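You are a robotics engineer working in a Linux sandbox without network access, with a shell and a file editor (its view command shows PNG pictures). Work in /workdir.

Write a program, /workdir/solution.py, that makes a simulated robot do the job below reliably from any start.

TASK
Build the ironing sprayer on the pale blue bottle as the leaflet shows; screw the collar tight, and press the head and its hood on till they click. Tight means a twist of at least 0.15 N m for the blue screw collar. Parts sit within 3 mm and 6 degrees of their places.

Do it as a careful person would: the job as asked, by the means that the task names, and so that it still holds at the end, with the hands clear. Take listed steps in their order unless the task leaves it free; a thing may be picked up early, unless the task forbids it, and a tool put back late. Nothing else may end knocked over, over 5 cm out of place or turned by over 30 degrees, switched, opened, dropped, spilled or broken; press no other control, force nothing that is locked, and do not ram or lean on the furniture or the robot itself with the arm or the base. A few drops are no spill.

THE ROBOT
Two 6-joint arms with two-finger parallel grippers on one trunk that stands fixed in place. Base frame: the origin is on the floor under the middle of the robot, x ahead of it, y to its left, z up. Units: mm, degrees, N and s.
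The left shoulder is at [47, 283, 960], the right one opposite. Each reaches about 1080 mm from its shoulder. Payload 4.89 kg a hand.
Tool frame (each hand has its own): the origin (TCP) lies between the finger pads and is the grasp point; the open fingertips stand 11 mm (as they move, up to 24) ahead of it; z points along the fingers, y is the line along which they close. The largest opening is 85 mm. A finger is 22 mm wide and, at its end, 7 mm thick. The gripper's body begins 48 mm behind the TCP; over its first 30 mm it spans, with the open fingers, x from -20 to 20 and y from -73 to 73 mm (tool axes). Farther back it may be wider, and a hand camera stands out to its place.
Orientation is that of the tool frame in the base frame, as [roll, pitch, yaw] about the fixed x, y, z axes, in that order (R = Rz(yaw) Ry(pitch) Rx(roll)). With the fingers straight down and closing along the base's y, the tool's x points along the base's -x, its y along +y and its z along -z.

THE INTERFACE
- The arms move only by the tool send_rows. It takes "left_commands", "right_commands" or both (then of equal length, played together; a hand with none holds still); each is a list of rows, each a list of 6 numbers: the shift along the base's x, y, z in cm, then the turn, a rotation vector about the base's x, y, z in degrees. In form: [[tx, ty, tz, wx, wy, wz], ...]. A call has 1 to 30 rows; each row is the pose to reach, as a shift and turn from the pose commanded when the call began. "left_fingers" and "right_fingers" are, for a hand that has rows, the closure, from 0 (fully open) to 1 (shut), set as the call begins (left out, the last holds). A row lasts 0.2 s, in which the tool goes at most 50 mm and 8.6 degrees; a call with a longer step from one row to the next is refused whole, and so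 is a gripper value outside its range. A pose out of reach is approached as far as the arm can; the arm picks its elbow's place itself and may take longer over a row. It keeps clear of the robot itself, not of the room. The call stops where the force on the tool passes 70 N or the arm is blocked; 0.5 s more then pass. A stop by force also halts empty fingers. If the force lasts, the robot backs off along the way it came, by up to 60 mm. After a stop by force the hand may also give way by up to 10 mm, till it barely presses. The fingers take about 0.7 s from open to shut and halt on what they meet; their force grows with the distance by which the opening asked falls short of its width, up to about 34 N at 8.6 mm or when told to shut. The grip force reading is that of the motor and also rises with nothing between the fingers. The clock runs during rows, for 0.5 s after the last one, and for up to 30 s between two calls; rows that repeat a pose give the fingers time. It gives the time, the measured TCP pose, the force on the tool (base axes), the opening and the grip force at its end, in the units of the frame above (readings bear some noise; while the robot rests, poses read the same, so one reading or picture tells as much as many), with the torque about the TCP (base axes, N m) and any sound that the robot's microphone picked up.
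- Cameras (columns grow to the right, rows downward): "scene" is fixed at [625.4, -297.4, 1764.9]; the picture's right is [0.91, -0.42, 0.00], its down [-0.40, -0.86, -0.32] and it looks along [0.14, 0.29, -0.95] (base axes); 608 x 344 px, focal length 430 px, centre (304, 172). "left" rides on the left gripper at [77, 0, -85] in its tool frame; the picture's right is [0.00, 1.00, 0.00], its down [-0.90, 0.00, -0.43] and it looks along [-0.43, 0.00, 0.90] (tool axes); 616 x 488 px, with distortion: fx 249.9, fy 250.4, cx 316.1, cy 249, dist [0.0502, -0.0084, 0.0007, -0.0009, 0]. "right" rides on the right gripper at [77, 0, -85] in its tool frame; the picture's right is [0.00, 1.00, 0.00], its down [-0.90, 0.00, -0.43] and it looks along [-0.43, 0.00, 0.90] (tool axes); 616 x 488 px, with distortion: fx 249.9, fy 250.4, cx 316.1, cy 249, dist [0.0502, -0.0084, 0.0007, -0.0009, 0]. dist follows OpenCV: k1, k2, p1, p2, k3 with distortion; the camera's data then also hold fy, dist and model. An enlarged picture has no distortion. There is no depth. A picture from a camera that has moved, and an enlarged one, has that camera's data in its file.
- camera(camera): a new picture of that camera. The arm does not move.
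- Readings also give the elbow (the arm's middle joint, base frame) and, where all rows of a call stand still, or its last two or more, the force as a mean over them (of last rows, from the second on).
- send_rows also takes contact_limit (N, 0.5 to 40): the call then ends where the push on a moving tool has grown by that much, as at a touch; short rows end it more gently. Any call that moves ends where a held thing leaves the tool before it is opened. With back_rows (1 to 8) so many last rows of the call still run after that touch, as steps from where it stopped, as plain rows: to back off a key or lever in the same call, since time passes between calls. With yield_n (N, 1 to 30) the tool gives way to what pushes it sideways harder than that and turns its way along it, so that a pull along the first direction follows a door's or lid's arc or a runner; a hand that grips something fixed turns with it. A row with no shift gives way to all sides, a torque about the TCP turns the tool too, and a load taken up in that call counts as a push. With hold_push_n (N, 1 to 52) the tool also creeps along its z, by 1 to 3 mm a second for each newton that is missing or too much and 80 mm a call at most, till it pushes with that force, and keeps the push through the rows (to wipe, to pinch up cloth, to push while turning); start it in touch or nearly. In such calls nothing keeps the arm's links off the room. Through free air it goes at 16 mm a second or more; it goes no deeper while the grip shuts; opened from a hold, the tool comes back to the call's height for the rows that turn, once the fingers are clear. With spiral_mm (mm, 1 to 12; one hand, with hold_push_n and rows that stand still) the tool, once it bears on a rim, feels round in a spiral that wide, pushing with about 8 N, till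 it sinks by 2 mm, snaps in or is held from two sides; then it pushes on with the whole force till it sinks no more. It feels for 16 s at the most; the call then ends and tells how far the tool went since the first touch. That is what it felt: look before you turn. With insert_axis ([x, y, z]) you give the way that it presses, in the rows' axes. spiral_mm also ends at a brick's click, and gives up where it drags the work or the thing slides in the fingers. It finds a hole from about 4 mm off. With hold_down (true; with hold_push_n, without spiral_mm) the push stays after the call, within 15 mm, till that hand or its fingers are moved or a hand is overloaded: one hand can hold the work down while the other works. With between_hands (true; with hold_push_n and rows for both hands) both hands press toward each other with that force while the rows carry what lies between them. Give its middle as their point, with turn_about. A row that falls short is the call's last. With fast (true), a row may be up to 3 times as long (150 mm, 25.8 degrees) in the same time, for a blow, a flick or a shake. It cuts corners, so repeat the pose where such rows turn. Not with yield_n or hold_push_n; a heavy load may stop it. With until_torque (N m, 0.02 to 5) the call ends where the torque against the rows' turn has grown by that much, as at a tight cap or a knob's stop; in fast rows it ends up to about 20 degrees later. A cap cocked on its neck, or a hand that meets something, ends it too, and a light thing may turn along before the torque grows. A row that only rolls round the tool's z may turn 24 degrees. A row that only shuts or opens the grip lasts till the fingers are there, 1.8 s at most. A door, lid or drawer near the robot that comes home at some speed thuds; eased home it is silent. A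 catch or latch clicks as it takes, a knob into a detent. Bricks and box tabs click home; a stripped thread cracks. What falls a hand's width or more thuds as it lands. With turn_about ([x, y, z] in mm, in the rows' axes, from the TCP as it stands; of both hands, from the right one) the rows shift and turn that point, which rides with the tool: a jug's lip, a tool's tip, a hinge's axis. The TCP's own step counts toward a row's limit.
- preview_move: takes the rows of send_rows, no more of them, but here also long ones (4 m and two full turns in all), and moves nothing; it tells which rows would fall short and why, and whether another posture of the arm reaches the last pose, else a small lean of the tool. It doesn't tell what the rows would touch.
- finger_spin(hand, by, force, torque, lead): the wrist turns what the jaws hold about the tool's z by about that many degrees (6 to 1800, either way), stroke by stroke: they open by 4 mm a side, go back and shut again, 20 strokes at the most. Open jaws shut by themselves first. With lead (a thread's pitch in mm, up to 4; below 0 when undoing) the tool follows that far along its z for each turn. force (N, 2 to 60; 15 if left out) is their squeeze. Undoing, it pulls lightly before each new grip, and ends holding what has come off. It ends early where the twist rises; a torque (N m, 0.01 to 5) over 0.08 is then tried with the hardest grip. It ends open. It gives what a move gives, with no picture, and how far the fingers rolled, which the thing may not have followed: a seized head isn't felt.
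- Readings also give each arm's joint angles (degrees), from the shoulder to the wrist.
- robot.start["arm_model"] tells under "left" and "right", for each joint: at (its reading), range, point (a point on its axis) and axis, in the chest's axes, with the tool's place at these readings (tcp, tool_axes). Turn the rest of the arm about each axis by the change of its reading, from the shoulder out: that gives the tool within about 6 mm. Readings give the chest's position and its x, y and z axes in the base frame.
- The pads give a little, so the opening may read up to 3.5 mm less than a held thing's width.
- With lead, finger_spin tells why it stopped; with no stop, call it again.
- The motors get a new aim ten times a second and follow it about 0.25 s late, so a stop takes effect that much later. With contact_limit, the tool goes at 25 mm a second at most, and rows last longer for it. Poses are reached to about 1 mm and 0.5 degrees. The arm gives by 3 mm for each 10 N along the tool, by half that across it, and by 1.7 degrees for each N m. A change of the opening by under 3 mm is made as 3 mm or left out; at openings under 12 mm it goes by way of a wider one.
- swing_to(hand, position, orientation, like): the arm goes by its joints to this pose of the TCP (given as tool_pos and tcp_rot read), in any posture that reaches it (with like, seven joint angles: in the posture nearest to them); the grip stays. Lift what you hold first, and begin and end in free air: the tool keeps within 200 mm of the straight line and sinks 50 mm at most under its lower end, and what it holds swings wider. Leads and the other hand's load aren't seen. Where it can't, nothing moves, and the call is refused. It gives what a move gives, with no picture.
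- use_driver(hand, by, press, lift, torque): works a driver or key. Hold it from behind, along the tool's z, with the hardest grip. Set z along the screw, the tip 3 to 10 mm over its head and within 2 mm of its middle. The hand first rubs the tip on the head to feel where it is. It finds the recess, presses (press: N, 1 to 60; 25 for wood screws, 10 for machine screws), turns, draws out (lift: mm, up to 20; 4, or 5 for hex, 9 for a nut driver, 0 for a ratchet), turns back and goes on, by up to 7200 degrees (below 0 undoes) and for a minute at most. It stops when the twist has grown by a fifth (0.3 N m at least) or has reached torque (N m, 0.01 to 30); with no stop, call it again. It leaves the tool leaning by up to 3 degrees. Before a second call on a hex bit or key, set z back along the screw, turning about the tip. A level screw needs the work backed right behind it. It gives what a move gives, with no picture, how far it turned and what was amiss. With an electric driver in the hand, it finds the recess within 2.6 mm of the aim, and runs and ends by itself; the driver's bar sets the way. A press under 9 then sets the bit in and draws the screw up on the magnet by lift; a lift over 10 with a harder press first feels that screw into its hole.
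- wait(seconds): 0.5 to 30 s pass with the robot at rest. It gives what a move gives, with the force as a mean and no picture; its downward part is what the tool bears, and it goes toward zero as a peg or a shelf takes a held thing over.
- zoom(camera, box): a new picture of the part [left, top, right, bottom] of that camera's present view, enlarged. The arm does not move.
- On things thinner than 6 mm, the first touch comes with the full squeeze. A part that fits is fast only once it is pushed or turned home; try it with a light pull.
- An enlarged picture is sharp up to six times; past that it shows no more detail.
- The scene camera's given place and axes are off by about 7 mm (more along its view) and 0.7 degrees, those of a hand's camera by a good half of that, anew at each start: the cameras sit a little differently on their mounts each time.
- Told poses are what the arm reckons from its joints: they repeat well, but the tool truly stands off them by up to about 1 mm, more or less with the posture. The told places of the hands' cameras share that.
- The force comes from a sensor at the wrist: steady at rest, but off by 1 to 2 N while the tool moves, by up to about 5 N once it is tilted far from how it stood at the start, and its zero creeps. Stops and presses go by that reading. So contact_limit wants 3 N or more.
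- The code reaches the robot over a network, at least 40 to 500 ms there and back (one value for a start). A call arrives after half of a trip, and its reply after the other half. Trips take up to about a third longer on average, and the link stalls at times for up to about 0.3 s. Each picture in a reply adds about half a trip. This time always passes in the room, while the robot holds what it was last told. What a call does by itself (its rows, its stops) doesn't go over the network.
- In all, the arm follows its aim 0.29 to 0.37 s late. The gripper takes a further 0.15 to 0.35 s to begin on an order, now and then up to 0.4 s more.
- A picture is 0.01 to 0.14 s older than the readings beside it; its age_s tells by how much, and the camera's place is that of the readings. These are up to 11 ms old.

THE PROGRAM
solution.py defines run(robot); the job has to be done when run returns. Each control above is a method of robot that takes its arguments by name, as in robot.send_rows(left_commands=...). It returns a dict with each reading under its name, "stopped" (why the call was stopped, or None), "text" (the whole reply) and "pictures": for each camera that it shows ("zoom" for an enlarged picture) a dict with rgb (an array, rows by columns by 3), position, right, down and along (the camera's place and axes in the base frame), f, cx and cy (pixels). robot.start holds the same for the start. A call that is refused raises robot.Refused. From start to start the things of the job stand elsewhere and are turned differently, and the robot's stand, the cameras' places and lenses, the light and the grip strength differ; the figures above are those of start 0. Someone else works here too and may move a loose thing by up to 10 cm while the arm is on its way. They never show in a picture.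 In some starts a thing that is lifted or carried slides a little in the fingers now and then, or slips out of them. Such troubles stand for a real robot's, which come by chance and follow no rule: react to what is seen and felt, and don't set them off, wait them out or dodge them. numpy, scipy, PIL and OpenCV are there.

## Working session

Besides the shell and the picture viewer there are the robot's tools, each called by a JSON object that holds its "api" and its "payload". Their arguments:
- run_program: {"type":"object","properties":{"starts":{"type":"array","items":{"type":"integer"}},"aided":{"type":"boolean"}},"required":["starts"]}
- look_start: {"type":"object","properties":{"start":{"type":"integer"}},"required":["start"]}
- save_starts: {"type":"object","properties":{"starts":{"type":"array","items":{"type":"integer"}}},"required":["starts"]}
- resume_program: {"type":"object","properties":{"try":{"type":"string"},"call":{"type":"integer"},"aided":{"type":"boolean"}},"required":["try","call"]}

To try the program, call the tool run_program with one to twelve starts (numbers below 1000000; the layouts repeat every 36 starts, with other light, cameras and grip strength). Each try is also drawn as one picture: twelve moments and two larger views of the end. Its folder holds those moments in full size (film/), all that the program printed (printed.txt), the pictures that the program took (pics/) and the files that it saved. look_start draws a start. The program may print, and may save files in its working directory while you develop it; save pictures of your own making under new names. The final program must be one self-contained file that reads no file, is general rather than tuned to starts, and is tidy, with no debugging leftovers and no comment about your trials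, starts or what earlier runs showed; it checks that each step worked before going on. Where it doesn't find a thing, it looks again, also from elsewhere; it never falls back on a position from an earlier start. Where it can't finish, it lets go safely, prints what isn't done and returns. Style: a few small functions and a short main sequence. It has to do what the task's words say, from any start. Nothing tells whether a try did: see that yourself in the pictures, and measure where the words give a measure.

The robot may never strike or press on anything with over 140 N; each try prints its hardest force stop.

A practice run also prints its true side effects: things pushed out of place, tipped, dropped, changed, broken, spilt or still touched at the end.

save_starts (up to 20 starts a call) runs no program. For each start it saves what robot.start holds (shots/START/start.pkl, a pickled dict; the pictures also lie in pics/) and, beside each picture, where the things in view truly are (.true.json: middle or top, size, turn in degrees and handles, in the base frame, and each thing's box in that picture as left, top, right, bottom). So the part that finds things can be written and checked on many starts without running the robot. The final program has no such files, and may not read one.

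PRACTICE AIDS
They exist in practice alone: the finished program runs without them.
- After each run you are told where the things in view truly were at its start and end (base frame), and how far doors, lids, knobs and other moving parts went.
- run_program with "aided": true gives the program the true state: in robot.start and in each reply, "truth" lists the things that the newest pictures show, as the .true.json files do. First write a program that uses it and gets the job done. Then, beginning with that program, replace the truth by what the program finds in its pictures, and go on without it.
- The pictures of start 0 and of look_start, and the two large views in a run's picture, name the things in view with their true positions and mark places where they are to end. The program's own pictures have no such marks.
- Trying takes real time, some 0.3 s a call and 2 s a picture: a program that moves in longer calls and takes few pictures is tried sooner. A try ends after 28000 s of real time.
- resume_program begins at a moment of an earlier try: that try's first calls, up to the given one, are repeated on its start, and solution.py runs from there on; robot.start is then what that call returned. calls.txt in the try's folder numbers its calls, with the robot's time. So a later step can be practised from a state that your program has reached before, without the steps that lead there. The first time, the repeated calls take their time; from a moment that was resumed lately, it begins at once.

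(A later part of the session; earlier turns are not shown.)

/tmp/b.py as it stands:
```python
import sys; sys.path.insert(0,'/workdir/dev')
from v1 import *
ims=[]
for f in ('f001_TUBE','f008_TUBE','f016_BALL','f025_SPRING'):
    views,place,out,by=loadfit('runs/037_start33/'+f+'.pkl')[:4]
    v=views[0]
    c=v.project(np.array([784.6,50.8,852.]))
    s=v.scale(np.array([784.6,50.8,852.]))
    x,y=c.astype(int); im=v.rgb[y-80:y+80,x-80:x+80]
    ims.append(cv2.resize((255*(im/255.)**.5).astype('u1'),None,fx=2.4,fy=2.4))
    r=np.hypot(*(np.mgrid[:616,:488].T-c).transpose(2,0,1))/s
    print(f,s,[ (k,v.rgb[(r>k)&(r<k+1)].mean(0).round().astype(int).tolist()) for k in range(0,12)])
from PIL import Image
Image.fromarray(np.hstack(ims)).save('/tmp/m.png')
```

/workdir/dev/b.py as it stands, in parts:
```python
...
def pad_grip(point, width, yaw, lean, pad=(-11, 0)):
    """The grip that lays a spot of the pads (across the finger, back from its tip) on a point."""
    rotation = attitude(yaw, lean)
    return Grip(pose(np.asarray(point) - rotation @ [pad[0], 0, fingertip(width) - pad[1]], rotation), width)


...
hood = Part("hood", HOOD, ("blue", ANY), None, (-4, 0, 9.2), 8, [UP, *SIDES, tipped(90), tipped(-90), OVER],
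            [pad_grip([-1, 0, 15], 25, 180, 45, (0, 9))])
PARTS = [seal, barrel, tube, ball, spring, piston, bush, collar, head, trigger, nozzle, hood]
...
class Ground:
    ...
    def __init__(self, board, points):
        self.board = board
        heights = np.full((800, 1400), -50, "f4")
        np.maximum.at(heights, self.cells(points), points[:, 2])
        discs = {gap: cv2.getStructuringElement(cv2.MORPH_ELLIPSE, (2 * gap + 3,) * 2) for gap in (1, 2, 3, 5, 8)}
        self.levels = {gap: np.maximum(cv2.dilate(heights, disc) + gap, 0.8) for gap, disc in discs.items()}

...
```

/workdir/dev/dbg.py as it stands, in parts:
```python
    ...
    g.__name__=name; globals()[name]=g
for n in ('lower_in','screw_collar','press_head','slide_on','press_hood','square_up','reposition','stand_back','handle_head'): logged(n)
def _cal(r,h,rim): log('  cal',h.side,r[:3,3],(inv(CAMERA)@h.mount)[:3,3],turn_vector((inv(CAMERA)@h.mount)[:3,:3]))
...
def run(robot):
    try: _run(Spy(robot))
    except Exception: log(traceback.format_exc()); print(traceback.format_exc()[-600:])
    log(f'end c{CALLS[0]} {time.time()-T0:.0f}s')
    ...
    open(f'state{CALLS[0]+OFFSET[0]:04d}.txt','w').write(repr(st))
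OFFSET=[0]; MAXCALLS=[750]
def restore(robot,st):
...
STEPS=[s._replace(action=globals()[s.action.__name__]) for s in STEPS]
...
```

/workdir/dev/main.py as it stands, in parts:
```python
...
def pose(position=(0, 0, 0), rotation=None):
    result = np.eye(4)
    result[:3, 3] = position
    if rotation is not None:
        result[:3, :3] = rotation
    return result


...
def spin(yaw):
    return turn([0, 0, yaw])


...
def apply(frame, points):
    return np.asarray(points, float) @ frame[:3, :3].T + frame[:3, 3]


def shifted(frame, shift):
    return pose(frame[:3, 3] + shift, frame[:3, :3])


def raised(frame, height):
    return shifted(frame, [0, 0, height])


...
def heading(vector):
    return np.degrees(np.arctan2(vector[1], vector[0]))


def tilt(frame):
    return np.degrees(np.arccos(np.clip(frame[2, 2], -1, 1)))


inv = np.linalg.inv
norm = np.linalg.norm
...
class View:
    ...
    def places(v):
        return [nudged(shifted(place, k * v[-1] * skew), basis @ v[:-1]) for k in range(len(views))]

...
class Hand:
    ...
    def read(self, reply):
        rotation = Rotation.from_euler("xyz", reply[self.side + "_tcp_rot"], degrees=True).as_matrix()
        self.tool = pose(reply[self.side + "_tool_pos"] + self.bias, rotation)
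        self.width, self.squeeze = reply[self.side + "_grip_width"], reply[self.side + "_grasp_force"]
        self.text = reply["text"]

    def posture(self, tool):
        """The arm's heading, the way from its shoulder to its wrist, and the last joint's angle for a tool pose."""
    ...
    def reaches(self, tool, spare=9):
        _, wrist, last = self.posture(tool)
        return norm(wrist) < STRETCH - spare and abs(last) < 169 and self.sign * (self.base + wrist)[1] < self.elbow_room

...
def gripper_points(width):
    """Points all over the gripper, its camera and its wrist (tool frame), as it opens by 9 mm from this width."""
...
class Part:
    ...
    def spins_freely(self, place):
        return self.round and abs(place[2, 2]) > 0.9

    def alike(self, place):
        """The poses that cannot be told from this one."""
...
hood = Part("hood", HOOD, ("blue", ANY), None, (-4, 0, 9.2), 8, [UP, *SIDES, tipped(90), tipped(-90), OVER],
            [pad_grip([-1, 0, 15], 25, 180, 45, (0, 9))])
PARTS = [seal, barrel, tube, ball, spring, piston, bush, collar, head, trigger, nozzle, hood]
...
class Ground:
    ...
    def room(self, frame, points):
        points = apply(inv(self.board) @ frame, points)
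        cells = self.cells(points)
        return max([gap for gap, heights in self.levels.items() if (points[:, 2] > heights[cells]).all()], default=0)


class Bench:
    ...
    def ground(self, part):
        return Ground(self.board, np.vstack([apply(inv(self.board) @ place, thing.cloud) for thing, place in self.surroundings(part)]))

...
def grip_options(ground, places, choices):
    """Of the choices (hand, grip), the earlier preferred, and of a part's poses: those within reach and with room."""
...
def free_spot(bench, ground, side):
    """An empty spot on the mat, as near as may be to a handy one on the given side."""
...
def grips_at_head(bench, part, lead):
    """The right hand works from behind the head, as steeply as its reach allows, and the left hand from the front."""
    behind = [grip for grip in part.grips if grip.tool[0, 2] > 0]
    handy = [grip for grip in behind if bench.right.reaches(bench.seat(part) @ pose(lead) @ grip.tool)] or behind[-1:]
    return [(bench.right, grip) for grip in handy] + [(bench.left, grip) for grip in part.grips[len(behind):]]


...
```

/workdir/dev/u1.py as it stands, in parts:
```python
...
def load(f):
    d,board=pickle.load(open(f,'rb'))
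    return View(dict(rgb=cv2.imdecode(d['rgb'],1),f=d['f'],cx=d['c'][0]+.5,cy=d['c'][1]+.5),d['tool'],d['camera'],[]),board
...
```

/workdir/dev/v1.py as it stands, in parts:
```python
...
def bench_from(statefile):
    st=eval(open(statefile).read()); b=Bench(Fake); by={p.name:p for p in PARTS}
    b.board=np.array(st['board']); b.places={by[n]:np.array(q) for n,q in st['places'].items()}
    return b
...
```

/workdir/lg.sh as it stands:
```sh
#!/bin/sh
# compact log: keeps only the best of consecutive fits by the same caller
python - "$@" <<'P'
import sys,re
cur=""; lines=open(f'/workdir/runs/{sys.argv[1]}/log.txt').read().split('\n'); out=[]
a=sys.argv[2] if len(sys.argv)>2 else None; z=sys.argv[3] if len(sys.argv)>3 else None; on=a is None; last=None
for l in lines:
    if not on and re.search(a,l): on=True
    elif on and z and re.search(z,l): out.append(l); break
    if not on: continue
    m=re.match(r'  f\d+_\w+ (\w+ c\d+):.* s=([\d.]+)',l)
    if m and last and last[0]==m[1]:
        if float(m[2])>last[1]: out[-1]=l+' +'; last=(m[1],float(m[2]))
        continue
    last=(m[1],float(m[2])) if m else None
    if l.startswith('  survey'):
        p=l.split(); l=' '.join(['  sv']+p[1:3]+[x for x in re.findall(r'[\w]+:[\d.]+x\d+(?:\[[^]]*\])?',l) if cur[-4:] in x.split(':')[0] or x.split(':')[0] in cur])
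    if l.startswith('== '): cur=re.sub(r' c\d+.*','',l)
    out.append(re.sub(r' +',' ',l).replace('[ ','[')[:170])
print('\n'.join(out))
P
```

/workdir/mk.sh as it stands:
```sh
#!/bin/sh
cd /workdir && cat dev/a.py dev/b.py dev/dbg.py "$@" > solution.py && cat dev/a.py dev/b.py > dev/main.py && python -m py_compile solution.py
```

```bash
cd /workdir && cat > dev/v5.py <<'P'
exec(open('dev/v1.py').read())
b=bench_from('runs/049_start55/state0689.txt'); b.done=STEPS[:12]; b.slack={trigger:0,nozzle:0}; b.left.elbow_room=600
print({p.name:(inv(b.board)@q)[:3,3].round() for p,q in b.places.items()})
g=b.ground(hood); spot=free_spot(b,g,-200); print((inv(b.board)@spot)[:3,3])
working=grips_at_head(b,hood,[-1.5,0,25]); print(len(working),[h.side for h,_ in working])
for yaw in range(0,360,12):
    goal=pose(rotation=spin(yaw))@hood.rests[0]; goal=spot@shifted(goal,apply(goal,hood.middle)*[-1,-1,0])
    h,gr=working[0]; t=goal@gr.tool
    print(yaw,[ (o.room) for o in grip_options(g,[goal],working)],h.reaches(t),h.reaches(raised(t,45)),g.room(t,gripper_points(gr.width)),round(h.posture(t)[2]),round(norm(h.posture(t)[1])))
P
./mk.sh; python dev/v5.py
```

```text
{'seal': array([  0.,   0., 119.]), 'barrel': array([ 0.,  0., 79.]), 'dip tube': array([ 0.,  0., 12.]), 'ball': array([ 0.,  0., 88.]), 'spring': array([ 0.,  0., 92.]), 'piston': array([  0.,   0., 116.]), 'bush': array([  0.,   0., 126.]), 'collar': array([  0.,   0., 125.]), 'head': array([ -0.,   1., 152.]), 'trigger': array([ -1.,  20., 169.]), 'nozzle': array([ -2.,  27., 169.]), 'hood': array([-151., -194.,    0.])}
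[-150. -195.    0.]
1 ['right']
0 [8] True True 8 162 424
12 [] False False 8 174 406
24 [] False False 8 -174 396
36 [8] True True 8 -162 393
48 [8] True True 8 -148 397
60 [5] True True 5 -134 410
72 [8] True True 8 -117 430
84 [8] True True 8 -100 459
96 [8] True True 8 -83 496
108 [8] True True 8 -68 539
120 [8] True True 8 -54 583
132 [8] True True 8 -43 625
144 [8] True True 8 -33 664
156 [5] True True 5 -25 697
168 [5] True True 5 -17 723
180 [8] True True 8 -10 743
192 [] True True 0 -3 757
204 [] True True 0 3 763
216 [] True True 0 10 761
228 [] True True 0 17 753
240 [] True True 0 25 737
252 [8] True True 8 34 714
264 [8] True True 8 44 684
276 [8] True True 8 55 649
288 [8] True True 8 69 610
300 [8] True True 8 85 570
312 [8] True True 8 102 533
324 [8] True True 8 119 500
336 [8] True True 8 135 471
348 [8] True True 8 149 446
```

```bash
cd /workdir && cat >> dev/v5.py <<'P'
print('----')
import glob
for f in sorted(glob.glob('runs/049_start55/f*_inspect.pkl'))[-9:-6]:
    _,places,place,name=pickle.load(open(f,'rb')); b.places[hood]=place
    print(f,name,place[:3,3],heading(place[:3,0]),tilt(place),[o.room for o in grip_options(b.ground(hood),hood.alike(place),working)])
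    t=place@working[0][1].tool; h=b.right
    print('  ',abs(t[2,1]),h.reaches(t),h.reaches(raised(t,45)),b.ground(hood).room(t,gripper_points(25)),apply(inv(b.board)@t,gripper_points(25))[:,2].min())
P
python dev/v5.py | sed -n '/----/,$p'; ./lg.sh 049_start55 'reposition hood c547' | head -30 | cut -c1-130
```

```text
----
runs/049_start55/f080_inspect.pkl hood [633.73 -94.64 761.92] 156.00253249625993 1.4787793334710982e-06 []
   0.0 True True 0 0.2895578114186783
runs/049_start55/f082_inspect.pkl hood [634.61 -94.57 761.75] 131.78349032573948 0.0 []
   0.0 True True 0 0.12164111877934758
runs/049_start55/f084_inspect.pkl hood [633.57 -96.03 761.75] 131.929437838873 0.0 []
   0.0 True True 0 0.11889541220143585
== reposition hood c547 1133s
 take hood right [] w=41.0 yaw=-114 lean=8 room=8
 f081_HOOD take c551: [633.91 -94.77 761.92] d=[0.18 -0.14 0. ] up=[0. 0.] yaw=156.3 s=0.98
 [563 send_rows t=1030.0] stopped in row 7 (right hand): contact
 set down [-150.67 -194.26 0. ] up=[0. 0. 1.]
 sv 16 right hood:0.94x8[-149, -195]
 inspect hood n=8 [634.61 -94.57 761.75] up=[0. 0. 1.] yaw=-228 s=1.00
 T blue head hood [635.0, -94.0, 773.0] -48.0 0 [762.0, 785.0]
== reposition hood c572 1195s
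 take hood right [] w=41.0 yaw=-138 lean=8 room=8
 f083_HOOD take c576: [634.82 -94.71 761.75] d=[0.21 -0.14 0. ] up=[0. 0.] yaw=132.2 s=0.95
 set down [-150.67 -194.26 0. ] up=[0. 0. 1.]
 sv 17 right hood:0.95x8[-149, -197]
 inspect hood n=8 [633.57 -96.03 761.75] up=[0. 0. 1.] yaw=-228 s=1.00
 T blue head hood [633.0, -96.0, 773.0] -48.0 0 [762.0, 785.0]
== reposition hood c597 1265s
 take hood right [] w=41.0 yaw=-138 lean=8 room=8
 f085_HOOD take c601: [633.67 -95.95 761.75] d=[0.1 0.08 0. ] up=[0. 0.] yaw=132.3 s=0.98
 [611 send_rows t=1160.5] stopped in row 7 (right hand): contact
 set down [-150.67 -194.26 0. ] up=[0. 0. 1.]
 sv 18 right hood:0.95x8[-149, -196]
 inspect hood n=8 [634.67 -95.81 761.98] up=[0. 0. 1.] yaw=-228 s=1.00
 T blue head hood [634.0, -95.0, 773.0] -48.0 0 [762.0, 785.0]
== reposition hood c620 1333s
 take hood right [] w=41.0 yaw=-138 lean=8 room=8
 f087_HOOD take c624: [634.74 -95.86 761.98] d=[0.07 -0.05 0. ] up=[0. 0.] yaw=131.9 s=0.93
 set down [-150.67 -194.26 0. ] up=[0. 0. 1.]
 sv 19 right hood:0.95x8[-150, -196]
 inspect hood n=8 [634.36 -95.87 761.6 ] up=[0. 0. 1.] yaw=-228 s=1.00
 T blue head hood [634.0, -96.0, 773.0] -48.0 0 [762.0, 785.0]
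```

```bash
cd /workdir && python - <<'P'
import sys; sys.path.insert(0,'dev')
from main import *
for p in PARTS:
    for k,r in enumerate(p.rests):
        out=[]
        for g in p.grips:
            ts=[q@g.tool for q in ([r] if p.spins_freely(r) else p.alike(r))]
            c=[round(float(apply(t,gripper_points(g.width))[:,2].min()),1) for t in ts if abs(t[2,1])<.2]
            out.append(max(c) if c else None)
        if any(x is not None and x>-3 for x in out): print(p.name,k,out)
P
```

```text
seal 0 [2.4, 2.2, 2.7]
seal 1 [0.6, 4.0, -3.2]
seal 2 [-1.7, 1.3, -18.3]
barrel 0 [38.2, 37.0, 39.4, 34.7, 32.0, 37.4]
barrel 1 [0.0, 2.6, -30.3, 4.6, 7.1, -25.5]
dip tube 0 [-11.1, -4.9, -44.3, -3.9, 2.2, -37.0]
ball 0 [0.0, -0.2, 0.3, 1.4, 1.2, 1.7]
spring 0 [13.0, 12.1, 13.9, 9.5, 7.1, 11.9, 6.7, 3.1, 10.3]
spring 1 [-19.9, -6.7, -52.6, -14.9, -1.7, -47.6, -10.9, 2.3, -43.6]
piston 0 [31.0, 29.8, 32.2, 26.1, 22.8, 29.4, 23.4]
piston 1 [-33.1, -8.2, -64.9, -25.7, -0.6, -57.7, 1.7]
bush 0 [-0.3, -0.7, 0.0, 1.8, 1.6, 2.1]
bush 1 [-1.7, 1.3, -18.3, -1.6, 1.4, -18.3]
collar 0 [5.6, 5.0, 6.2, 2.1, -0.0, 4.2]
collar 1 [-9.7, 4.3, -42.1, -4.7, 9.3, -37.1]
head 0 [4.2]
trigger 0 [-133.8, -169.2, -205.0, 2.7]
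nozzle 0 [4.1, 4.1]
hood 0 [0.9]
hood 3 [6.6]
```

```bash
cd /workdir && for s in 40 45 48 50 55 60 65 70; do echo "--- $s"; grep -E '^== (lower_in|screw|press|slide|square|handle|repos)' runs/049_start$s/log.txt | sed 's/== //; s/lower_in //' | awk '{printf "%s/%s ", $1 ($2 ~ /^c[0-9]/ ? "" : ":" $2), $(NF-1)}' | cut -c1-520; echo; done; ./lg.sh 049_start55 '== slide_on trigger' '== press_hood' | grep -v '^ T\|measure_held' | cut -c1-110
```

```text
--- 40
seal/c38 barrel/c68 dip:tube/c96 ball/c130 spring/c163 piston/c197 bush/c228 collar/c259 screw_collar:collar/c292 press_head:head/c382 slide_on:trigger/c408 slide_on:nozzle/c465 press_hood:hood/c518 handle_head/c525 reposition:hood/c548 reposition:hood/c570 reposition:hood/c589 reposition:hood/c610 reposition:hood/c633 press_hood:hood/c642 reposition:hood/c654 reposition:hood/c673 reposition:hood/c695 reposition:hood/c718 reposition:hood/c741 

--- 45
seal/c38 barrel/c68 dip:tube/c101 ball/c136 spring/c168 piston/c202 bush/c234 collar/c267 screw_collar:collar/c298 press_head:head/c389 slide_on:trigger/c415 slide_on:nozzle/c471 handle_head/c478 press_hood:hood/c552 square_up:head/c600 handle_head/c607 

--- 48
seal/c38 barrel/c70 dip:tube/c97 ball/c133 spring/c165 piston/c195 bush/c228 collar/c255 screw_collar:collar/c288 press_head:head/c374 slide_on:trigger/c403 slide_on:nozzle/c462 handle_head/c469 press_hood:hood/c529 reposition:hood/c543 reposition:hood/c566 reposition:hood/c587 reposition:hood/c610 reposition:hood/c633 reposition:hood/c653 press_hood:hood/c674 reposition:hood/c686 reposition:hood/c709 reposition:hood/c731 reposition:hood/c750 

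--- 50
seal/c38 barrel/c68 dip:tube/c101 ball/c137 spring/c167 piston/c199 bush/c231 collar/c264 screw_collar:collar/c297 press_head:head/c386 slide_on:trigger/c415 slide_on:nozzle/c474 press_hood:hood/c535 handle_head/c542 reposition:hood/c569 reposition:hood/c592 reposition:hood/c617 reposition:hood/c640 reposition:hood/c663 reposition:hood/c686 reposition:hood/c711 press_hood:hood/c736 reposition:hood/c748 

--- 55
seal/c38 barrel/c66 dip:tube/c99 ball/c135 spring/c165 piston/c195 bush/c221 collar/c252 screw_collar:collar/c284 press_head:head/c373 slide_on:trigger/c401 slide_on:nozzle/c461 press_hood:hood/c510 reposition:hood/c524 reposition:hood/c547 reposition:hood/c572 reposition:hood/c597 reposition:hood/c620 reposition:hood/c645 reposition:hood/c666 press_hood:hood/c689 reposition:hood/c701 reposition:hood/c726 reposition:hood/c750 

--- 60
seal/c38 barrel/c68 dip:tube/c99 ball/c135 spring/c168 piston/c200 bush/c232 collar/c265 screw_collar:collar/c298 press_head:head/c394 slide_on:trigger/c422 slide_on:trigger/c452 reposition:trigger/c464 slide_on:trigger/c480 slide_on:nozzle/c545 press_hood:hood/c598 reposition:hood/c612 square_up:head/c668 handle_head/c675 

--- 65
seal/c38 barrel/c69 barrel/c93 dip:tube/c126 ball/c160 spring/c194 reposition:spring/c198 piston/c246 bush/c279 collar/c312 screw_collar:collar/c343 press_head:head/c428 slide_on:trigger/c456 slide_on:nozzle/c516 handle_head/c523 press_hood:hood/c587 reposition:hood/c601 reposition:hood/c620 reposition:hood/c643 reposition:hood/c665 reposition:hood/c687 reposition:hood/c710 reposition:hood/c733 

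--- 70
seal/c38 barrel/c70 dip:tube/c101 ball/c137 spring/c167 piston/c199 bush/c231 collar/c262 collar/c288 screw_collar:collar/c321 press_head:head/c412 slide_on:trigger/c440 slide_on:nozzle/c500 press_hood:hood/c551 handle_head/c558 reposition:hood/c585 reposition:hood/c608 reposition:hood/c629 reposition:hood/c651 reposition:hood/c674 reposition:hood/c695 reposition:hood/c716 press_hood:hood/c737 reposition:hood/c749 

== slide_on trigger c401 808s
 heading 89.0
 HEAD c408 [-0.3 -0.35 1. ] nod=0.1 roll=-0.3 yaw=89.9 slack {} [0.9, 0.9, 0.9]
 sv 12 right trigger:1.26x1
 take trigger right [0] w=16.0 yaw=-90 lean=28 room=8
 f052_grp take c414: [774.87 -23.72 825.99] d=[0.12 0.18 0. ] up=[0. 0.] yaw=90.1 s=0.72
 HEAD c430 [-0.3 -0.28 0.78] nod=0.2 roll=-1.0 yaw=89.9 slack {} [0.88, 0.88, 0.89]
 offset [-66.29 -1.29 61.8 ]
 lean -0.08
 HEAD c436 [-0.23 -0.17 0.67] nod=0.3 roll=-1.2 yaw=89.5 slack {} [0.85, 0.85, 0.84]
 offset [31.3 0.33 0.55]
 lean -0.04
 HEAD c445 [-0.04 -0.37 0.7 ] nod=0.2 roll=-1.1 yaw=89.4 slack {} [0.86, 0.86, 0.86]
 offset [19.1 -0.45 -0.7 ]
 lean -0.06
 HEAD c451 [-0.17 -1.04 0.93] nod=-1.0 roll=-1.8 yaw=90.8 slack {} [0.87, 0.87, 0.87]
 offset [9.86 -0.18 -0.33]
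 lean -0.1
 HEAD c457 [-0.32 -1.19 0.92] nod=-1.2 roll=-1.4 yaw=91.3 slack {} [0.8, 0.81, 0.8]
 offset [0.3 -0.09 -0.57]
== slide_on nozzle c461 938s
 heading 89.0
 HEAD c468 [-0.17 0.66 0.79] nod=2.2 roll=-0.2 yaw=91.1 slack {'trigger': 0.8} [0.58, 0.82, 0.9, 0.85, 0.83]
 sv 13 right nozzle:1.48x1
 take nozzle right [0] w=16.0 yaw=-90 lean=45 room=8
 f068_NOZZLE take c474: [775.11 -114.71 784.49] d=[0.5 0.09 0. ] up=[0. 0.] yaw=90.1 s=0.99
 HEAD c485 [-0.51 0.79 0.78] nod=2.0 roll=0.1 yaw=91.0 slack {'trigger': 0.4} [0.76, 0.85, 0.86, 0.79]
 offset [-64.96 0.2 34.86]
 lean -0.03
 HEAD c491 [-0.45 0.47 0.9 ] nod=2.2 roll=-0.4 yaw=90.9 slack {'trigger': 0.7} [0.83, 0.82, 0.82, 0.77]
 offset [21.23 0.08 0.34]
 lean 0.01
 HEAD c500 [-0.36 0.92 0.94] nod=3.1 roll=-0.4 yaw=90.7 slack {'trigger': 0.3} [0.79, 0.85, 0.81, 0.74]
 offset [8.08 0.39 0.41]
 lean 0.1
 HEAD c506 [-1.81 -0.09 1.33] nod=1.3 roll=0.1 yaw=91.6 slack {'trigger': 0.2} [0.8, 0.76, 0.75, 0.74]
 offset [0.84 -1.09 0.15]
== press_hood hood c510 1034s
```

```bash
cd /workdir && python - <<'P'
s=open('dev/b.py').read()
s=s.replace("np.maximum(cv2.dilate(heights, disc) + gap, 0.8) for","np.maximum(cv2.dilate(heights, disc) + gap, 0.8 if gap > 2 else -0.2) for")
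s=s.replace("[pad_grip([-1, 0, 15], 25, 180, 45, (0, 9))]","[pad_grip([-1, 0, 16], 25, 180, 45, (0, 9))]")
open('dev/b.py','w').write(s)
P
./lg.sh 049_start65 '== lower_in barrel' '== lower_in dip' | cut -c1-150; grep -E '^(7[4-9]|8[0-9]) ' runs/049_start65/trace.txt | cut -c1-190; ./lg.sh 049_start40 'reposition hood c610' 'reposition hood c654' | cut -c1-150;  ./lg.sh 049_start60 '== slide_on trigger' 'lean' | cut -c1-150 | grep -v 'T \(red\|white\|pale\|blue head\)'
```

```text
== lower_in barrel c69 122s
 sv 4 right barrel:0.86x1[-182, -139]
 take barrel right [0] w=27.8 yaw=-150 lean=35 room=8
 f005_BARREL take c77: [752.13 -137.89 762.26] d=[-0.57 0.35 0. ] up=[0. 0.] yaw=29.7 s=0.98
!! lower_in c86: the part is not in the fingers as it should be
== stand_back c86 147s
== lower_in barrel c93 158s
 sv 5 right barrel:0.87x2[-147, -217]
 inspect barrel n=2 [787.22 -215.23 770.32] up=[-0.99 -0. 0.11] yaw=-247 s=1.00
 T white pump barrel [776.0, -192.0, 773.0] 31.0 84 [751.0, 795.0]
 take barrel right [1] w=27.8 yaw=-67 lean=39 room=3
 f007_BARREL take c103: [786.64 -215.6 770.27] d=[-0.58 -0.38 -0.05] up=[-22.34 52.41] yaw=113.0 s=0.88
 f008_grp find_axis c115: [935.01 -0. 887.26] d=[-0.18 -0.03 0. ] up=[0. 0.] yaw=-0.3 s=0.85
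 f009_grp measure_held c117: d=[0.22 0.08 -0.88] r=[-0.2 0.17 -0.21] s=0.90
 f010_BARREL seen_on_neck c126: [935.28 -0.1 841.09] d=[0.09 -0.13 -0.17] up=[0.24 0.08] yaw=-0.3 s=0.82
== lower_in dip tube c126 220s
74 open_to<take right n=2 [813.9, -178.6, 1072.1] [179.7, 10.4, 179.9] F=[0.3, -0.4, -0.2] T=[0.06, 0.05, 0.0] w=49.2 g=0.0
75 move<travel right n=22 [745.1, -143.2, 1001.0] [-179.7, -35.3, 29.6] F=[1.4, -1.3, 1.5] T=[0.08, 0.29, 0.12] w=49.2 g=0.1
76 move<travel right n=5 [745.9, -143.7, 869.8] [-179.8, -35.4, 29.7] F=[0.8, -1.4, 1.9] T=[0.09, 0.25, 0.1] w=49.2 g=0.0
78 open_to<take right n=2 [745.9, -143.6, 869.6] [-179.8, -35.3, 29.7] F=[1.2, -1.3, 1.6] T=[0.08, 0.28, 0.11] w=36.3 g=0.2
79 move<settle right n=2 [744.9, -143.5, 857.8] [-179.8, -35.4, 29.7] F=[1.2, -1.3, 1.1] T=[0.1, 0.24, 0.11] w=36.0 g=0.0
80 settle<take right n=2 [745.0, -142.5, 857.5] [179.8, -35.0, 29.9] F=[1.1, -1.0, 1.1] T=[0.07, 0.22, 0.07] w=36.0 g=0.0
81 settle<take right n=2 [745.0, -143.3, 856.8] [-179.8, -34.6, 29.7] F=[1.1, -1.2, 1.8] T=[0.07, 0.27, 0.1] w=36.0 g=0.1
82 move<glide right n=11 [745.0, -143.2, 827.7] [-179.8, -34.6, 29.7] F=[1.1, -1.2, 1.3] T=[0.08, 0.24, 0.09] w=36.0 g=0.0
83 move<settle right n=2 [744.9, -143.3, 827.8] [-179.8, -35.4, 29.7] F=[1.2, -1.3, 1.3] T=[0.11, 0.25, 0.11] w=36.0 g=0.1
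84 settle<take right n=2 [744.8, -143.2, 827.8] [179.8, -35.0, 30.0] F=[0.9, -1.1, 1.5] T=[0.06, 0.22, 0.09] w=36.0 g=0.0
85 settle<take right n=2 [745.9, -143.1, 826.5] [-179.9, -34.7, 29.4] F=[1.1, -1.3, 1.9] T=[0.06, 0.27, 0.1] w=36.0 g=0.0
86 open_to<take right n=2 [745.7, -143.0, 826.5] [-179.9, -34.7, 29.4] F=[1.1, -1.2, 1.7] T=[0.06, 0.26, 0.1] w=23.1 g=0.1
87 open_to<release left n=2 [460.3, 349.8, 1110.3] [179.6, 15.1, 140.0] F=[0.8, -0.9, -0.9] T=[0.12, 0.07, 0.02] w=50.2 g=0.1
88 move<release left n=4 [460.1, 350.0, 1140.0] [179.6, 15.1, 140.0] F=[0.6, -0.4, -1.3] T=[0.03, 0.04, -0.01] w=50.2 g=0.1
89 open_to<release right n=2 [745.7, -143.0, 826.5] [-179.9, -34.7, 29.4] F=[1.0, -1.5, 1.8] T=[0.08, 0.26, 0.11] w=34.0 g=0.0
== reposition hood c610 1532s
 take hood right [] w=41.0 yaw=31 lean=0 room=8
 f104_HOOD take c613: [734.49 -95.75 760.96] d=[-0. 1.06 0. ] up=[0. 0.] yaw=-59.1 s=0.85
 [625 send_rows t=1450.7] stopped in row 7 (right hand): contact
 set down [-149.5 -195.87 0. ] up=[0. 0. 1.]
 sv 18 right hood:0.93x8[-150, -198]
 inspect hood n=8 [735.44 -96.73 760.56] up=[0. 0. 1.] yaw=-59 s=1.00
 T blue head hood [736.0, -96.0, 773.0] 121.0 0 [762.0, 785.0]
== reposition hood c633 1612s
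 take hood right [] w=41.0 yaw=31 lean=0 room=8
 f106_HOOD take c636: [738.85 -92.31 760.56] d=[3.41 4.41 0. ] up=[0. 0.] yaw=-59.1 s=0.14
!! reposition c636: the hood is not where it was seen
!! press_hood c636: the hood is not where it was seen
== stand_back c636 1630s
== press_hood hood c642 1638s
 heading 47.0
 HEAD c647 [2.04 0.84 0.21] nod=2.4 roll=-0.7 yaw=47.5 slack {'trigger': 0.2, 'nozzle': 0.0} [0.74, 0.8, 0.73, 0.81, 0.75]
 T blue trigger [903.0, 120.0, 911.0] -132.0 2 [883.0, 939.0]
 T red spray nozzle [910.0, 128.0, 930.0] -133.0 2 [921.0, 938.0]
 T white spray head [894.0, 110.0, 927.0] -132.0 2 [912.0, 941.0]
 T blue head hood [698.0, -180.0, 773.0] 118.0 0 [762.0, 785.0]
 T pale blue sprayer bottle [885.0, 100.0, 824.0] -91.0 0 [762.0, 887.0]
 sv 19 right hood:0.92x8[-189, -282]
 inspect hood n=8 [697.43 -180.32 760.68] up=[0. 0. 1.] yaw=-62 s=1.00
 T blue head hood [698.0, -180.0, 773.0] 118.0 0 [762.0, 785.0]
== reposition hood c654 1674s
== slide_on trigger c422 933s
 heading 89.0
 HEAD c429 [-0.35 -0.94 0.34] nod=1.1 roll=0.9 yaw=88.8 slack {} [0.86, 0.86, 0.86]
 T blue trigger [775.0, -119.0, 806.0] -90.0 0 [779.0, 834.0]
 sv 12 right trigger:1.26x1
  take trigger right [0] w=16.0 yaw=-90 lean=28 room=8
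```

```bash
cd /workdir && for s in 40 45 48 50 55 60 65 70; do echo "--- $s $(grep '  cal' runs/049_start$s/log.txt | tr -s ' ' | tr '\n' ' ' | cut -c1-230)"; grep 'inspect.*up=\[ *-\?0\. *-\?0\. *1\.' runs/049_start$s/log.txt | tr -s ' ' | sed 's/.*inspect \([a-z]*\).*\[\(.*\)\] up.*/\1 \2/' | awk '{printf "%s:%s ", $1, $4}'; echo; done; ./lg.sh 049_start60 'f0.._grp take c43' 'slide_on nozzle' | cut -c1-150 | grep -v 'T \(red\|white\|pale\|blue head\)' | head -50
```

```text
--- 40  cal left [884.23 99.62 886.07] [-0.64 -3.18 8.71] [ 0.09 -0.12 0.06]  cal right [884.54 99.55 887.51] [ 3.16 3.29 -4.99] [ 0.61 0.12 -0.31] 
hood:760.8 hood:760.54 hood:760.72 hood:760.96 hood:760.56 hood:760.68 hood:760.8 hood:760.66 hood:760.69 hood:760.82 
--- 45  cal left [835. 149.86 886.5 ] [3.91 1.94 3.63] [-0. 0.38 0.42]  cal right [834.74 149.57 886.33] [-3.76 0.01 -2.78] [-0.23 0.12 0.18] 
hood:761.48 
--- 48  cal left [884.81 150.11 888.06] [-0.28 3.37 -3.6 ] [ 0.21 0.54 -0.1 ]  cal right [885.32 148.81 887.86] [-1.88 -3.09 -1.21] [0.29 0.14 0.62] 
hood:762.75 hood:762.72 hood:762.74 hood:762.63 hood:762.75 hood:762.3 hood:762.49 hood:762.34 hood:762.69 hood:762.97 
--- 50  cal left [885.63 0.88 888.01] [ 0.81 0.47 -4.78] [ 0.38 -0.05 -0.19]  cal right [885.56 -0.47 888.44] [ 1.03 -3.15 0.56] [0.4 0.19 0.24] 
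hood:762.53 hood:761.92 hood:762.18 hood:762.21 hood:762.38 hood:762.33 hood:762.03 hood:762.16 
--- 55  cal left [784.93 99.58 887.49] [-1.52 -0.3 -1.04] [-0.27 0.08 0.21]  cal right [785.62 100.67 887.76] [ 0.35 -1.35 -2.42] [-0.43 0.33 -0.32] 
hood:762. hood:761.92 hood:761.75 hood:761.75 hood:761.98 hood:761.6 hood:761.89 hood:761.88 hood:761.77 hood:761.59 
--- 60  cal left [784.5 0.01 887.49] [-0.38 0.69 0.7 ] [ 0.25 -0.43 0.21]  cal right [785.83 -1.18 887.11] [-0.32 -0.98 -4.31] [-0.05 0.06 -0.34] 
hood:762.41 hood:762.46 
--- 65  cal left [935.19 0.03 887.26] [ 3.75 -0.38 6.43] [ 0.15 -0.13 -0.51]  cal right [935.61 -0.79 888.21] [-6.99 -0.91 5.14] [ 0.06 0.07 -0.23] 
hood:761.7 hood:761.83 hood:761.86 hood:761.69 hood:761.68 hood:761.63 hood:761.78 
--- 70  cal left [835.1 100.42 887.57] [-0.91 4.46 -6.27] [0.21 0.25 0.32]  cal right [835.09 99.39 887.4 ] [ 4.99 -0.56 -3.44] [ 0.06 -0.11 0.09] 
collar:762.69 hood:762.36 hood:762.37 hood:762.47 hood:762.32 hood:761.96 hood:762.23 hood:762.1 hood:762.32 
 f052_grp take c435: [773.95 -123.11 825.99] d=[-0.38 0.36 0. ] up=[0. 0.] yaw=89.6 s=0.67
 [446 send_rows t=863.4] heard: thud | stopped in row 8 (right hand): the held thing left the tool; the commanded pose is now the measured one
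!! slide_on c446: stopped in row 8 (right hand): the held thing left the tool; the commanded pose is now the measured one
== stand_back c446 991s
== slide_on trigger c452 1000s
 heading 89.0
 HEAD c457 [-0.36 -0.7 0.38] nod=1.1 roll=0.9 yaw=88.7 slack {} [0.87, 0.87, 0.87]
 T blue trigger [800.0, -103.0, 770.0] -105.0 82 [757.0, 783.0]
 sv 13 right trigger:0.79x8[22, -83]
 inspect trigger n=8 [793.96 -122.19 768.83] up=[0.99 0. 0.13] yaw=75 s=1.00
 T blue trigger [800.0, -103.0, 770.0] -105.0 82 [757.0, 783.0]
== reposition trigger c464 1041s
 take trigger right [] w=13.0 yaw=75 lean=8 room=8
 f059_TRIGGER take c467: [794.35 -122.05 768.91] d=[0.39 0.14 0.08] up=[-14.42 -55.02] yaw=74.5 s=0.82
 [474 send_rows t=941.5] heard: thud | stopped in row 15 (right hand): the held thing left the tool; the commanded pose is now the measured one
!! set_down c474: stopped in row 15 (right hand): the held thing left the tool; the commanded pose is now the measured one
!! reposition c474: stopped in row 15 (right hand): the held thing left the tool; the commanded pose is now the measured one
!! slide_on c474: stopped in row 15 (right hand): the held thing left the tool; the commanded pose is now the measured one
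== stand_back c474 1072s
== slide_on trigger c480 1080s
 heading 89.0
 HEAD c485 [-0.4 -0.63 0.55] nod=1.1 roll=0.8 yaw=88.7 slack {} [0.87, 0.87, 0.87]
 T blue trigger [655.0, -13.0, 770.0] -160.0 82 [757.0, 783.0]
 sv 14 right trigger:0.84x4[-149, -18]
 inspect trigger n=4 [636.13 -19.21 768.49] up=[0.99 0.02 0.13] yaw=20 s=1.00
 T blue trigger [655.0, -13.0, 770.0] -160.0 82 [757.0, 783.0]
 take trigger left [3] w=16.0 yaw=20 lean=38 room=8
 f062_TRIGGER take c496: [635.6 -19.55 768.82] d=[-0.52 -0.34 0.33] up=[-53.39 -19.41] yaw=19.4 s=0.92
 HEAD c509 [-0.14 -0.83 0.46] nod=1.1 roll=0.8 yaw=88.7 slack {} [0.91, 0.91, 0.91]
 T blue trigger [789.0, 1.0, 1052.0] 110.0 65 [1032.0, 1073.0]
 HEAD c515 [0.09 -0.39 0.45] nod=1.0 roll=0.4 yaw=88.9 slack {} [0.95, 0.95, 0.95]
 f065_grp measure_held c517: d=[-0.21 -0.03 1.31] r=[-0.03 -0.67 0.03] s=0.78
 offset [63.81 -0.92 61.25]
 lean -0.32
 HEAD c521 [0.02 -0.56 0.57] nod=1.0 roll=0.3 yaw=88.9 slack {} [0.93, 0.93, 0.93]
 f077_grp measure_held c523: d=[0.16 0.1 -0.3 ] r=[0.26 -0. 0.54] s=0.81
 offset [30.77 -0.6 0.38]
 lean -0.37
 HEAD c529 [0.08 -1.28 0.6 ] nod=0.2 roll=0.7 yaw=88.9 slack {} [0.94, 0.94, 0.94]
 f079_grp measure_held c531: d=[-0.07 0.16 0.11] r=[-0.16 0.05 -0.32] s=0.78
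 offset [19.21 0.11 -0.14]
 lean -0.34
 HEAD c535 [0.24 -0.95 0.4 ] nod=0.2 roll=0.2 yaw=88.9 slack {} [0.93, 0.93, 0.93]
 f091_grp measure_held c537: d=[-0.07 -0.03 0.11] r=[-0.04 -0.12 0.04] s=0.80
 offset [9.76 -0.18 -0.24]
 lean -0.49
 HEAD c541 [0.38 -1.66 0.71] nod=-0.8 roll=-0.0 yaw=89.1 slack {} [0.9, 0.9, 0.9]
 f093_grp measure_held c543: d=[0.09 0.02 -0.08] r=[0.07 0.17 -0.31] s=0.82
 offset [0.34 0.41 -0.19]
== slide_on nozzle c545 1281s
```

```bash
cd /workdir && sed -i 's/MAXCALLS=\[750\]/MAXCALLS=[900]/; s/print(traceback.format_exc()\[-600:\])/print(traceback.format_exc()[-90:])/' dev/dbg.py && ./mk.sh && python dev/dry.py 4 14 19 2>&1 | grep -v 'bottle [1689]\|reach [45]' | tail -8
```

```text
The sprayer is built.
4 [885. 100.] tri:R2r8 hoo:Rpr8 calls 350 11s
The sprayer is built.
14 [885.   0.] tri:R1r8 hoo:Rpr8 calls 337 9s
The sprayer is built.
19 [785. 100.] hoo:Rpr8 calls 336 10s
```

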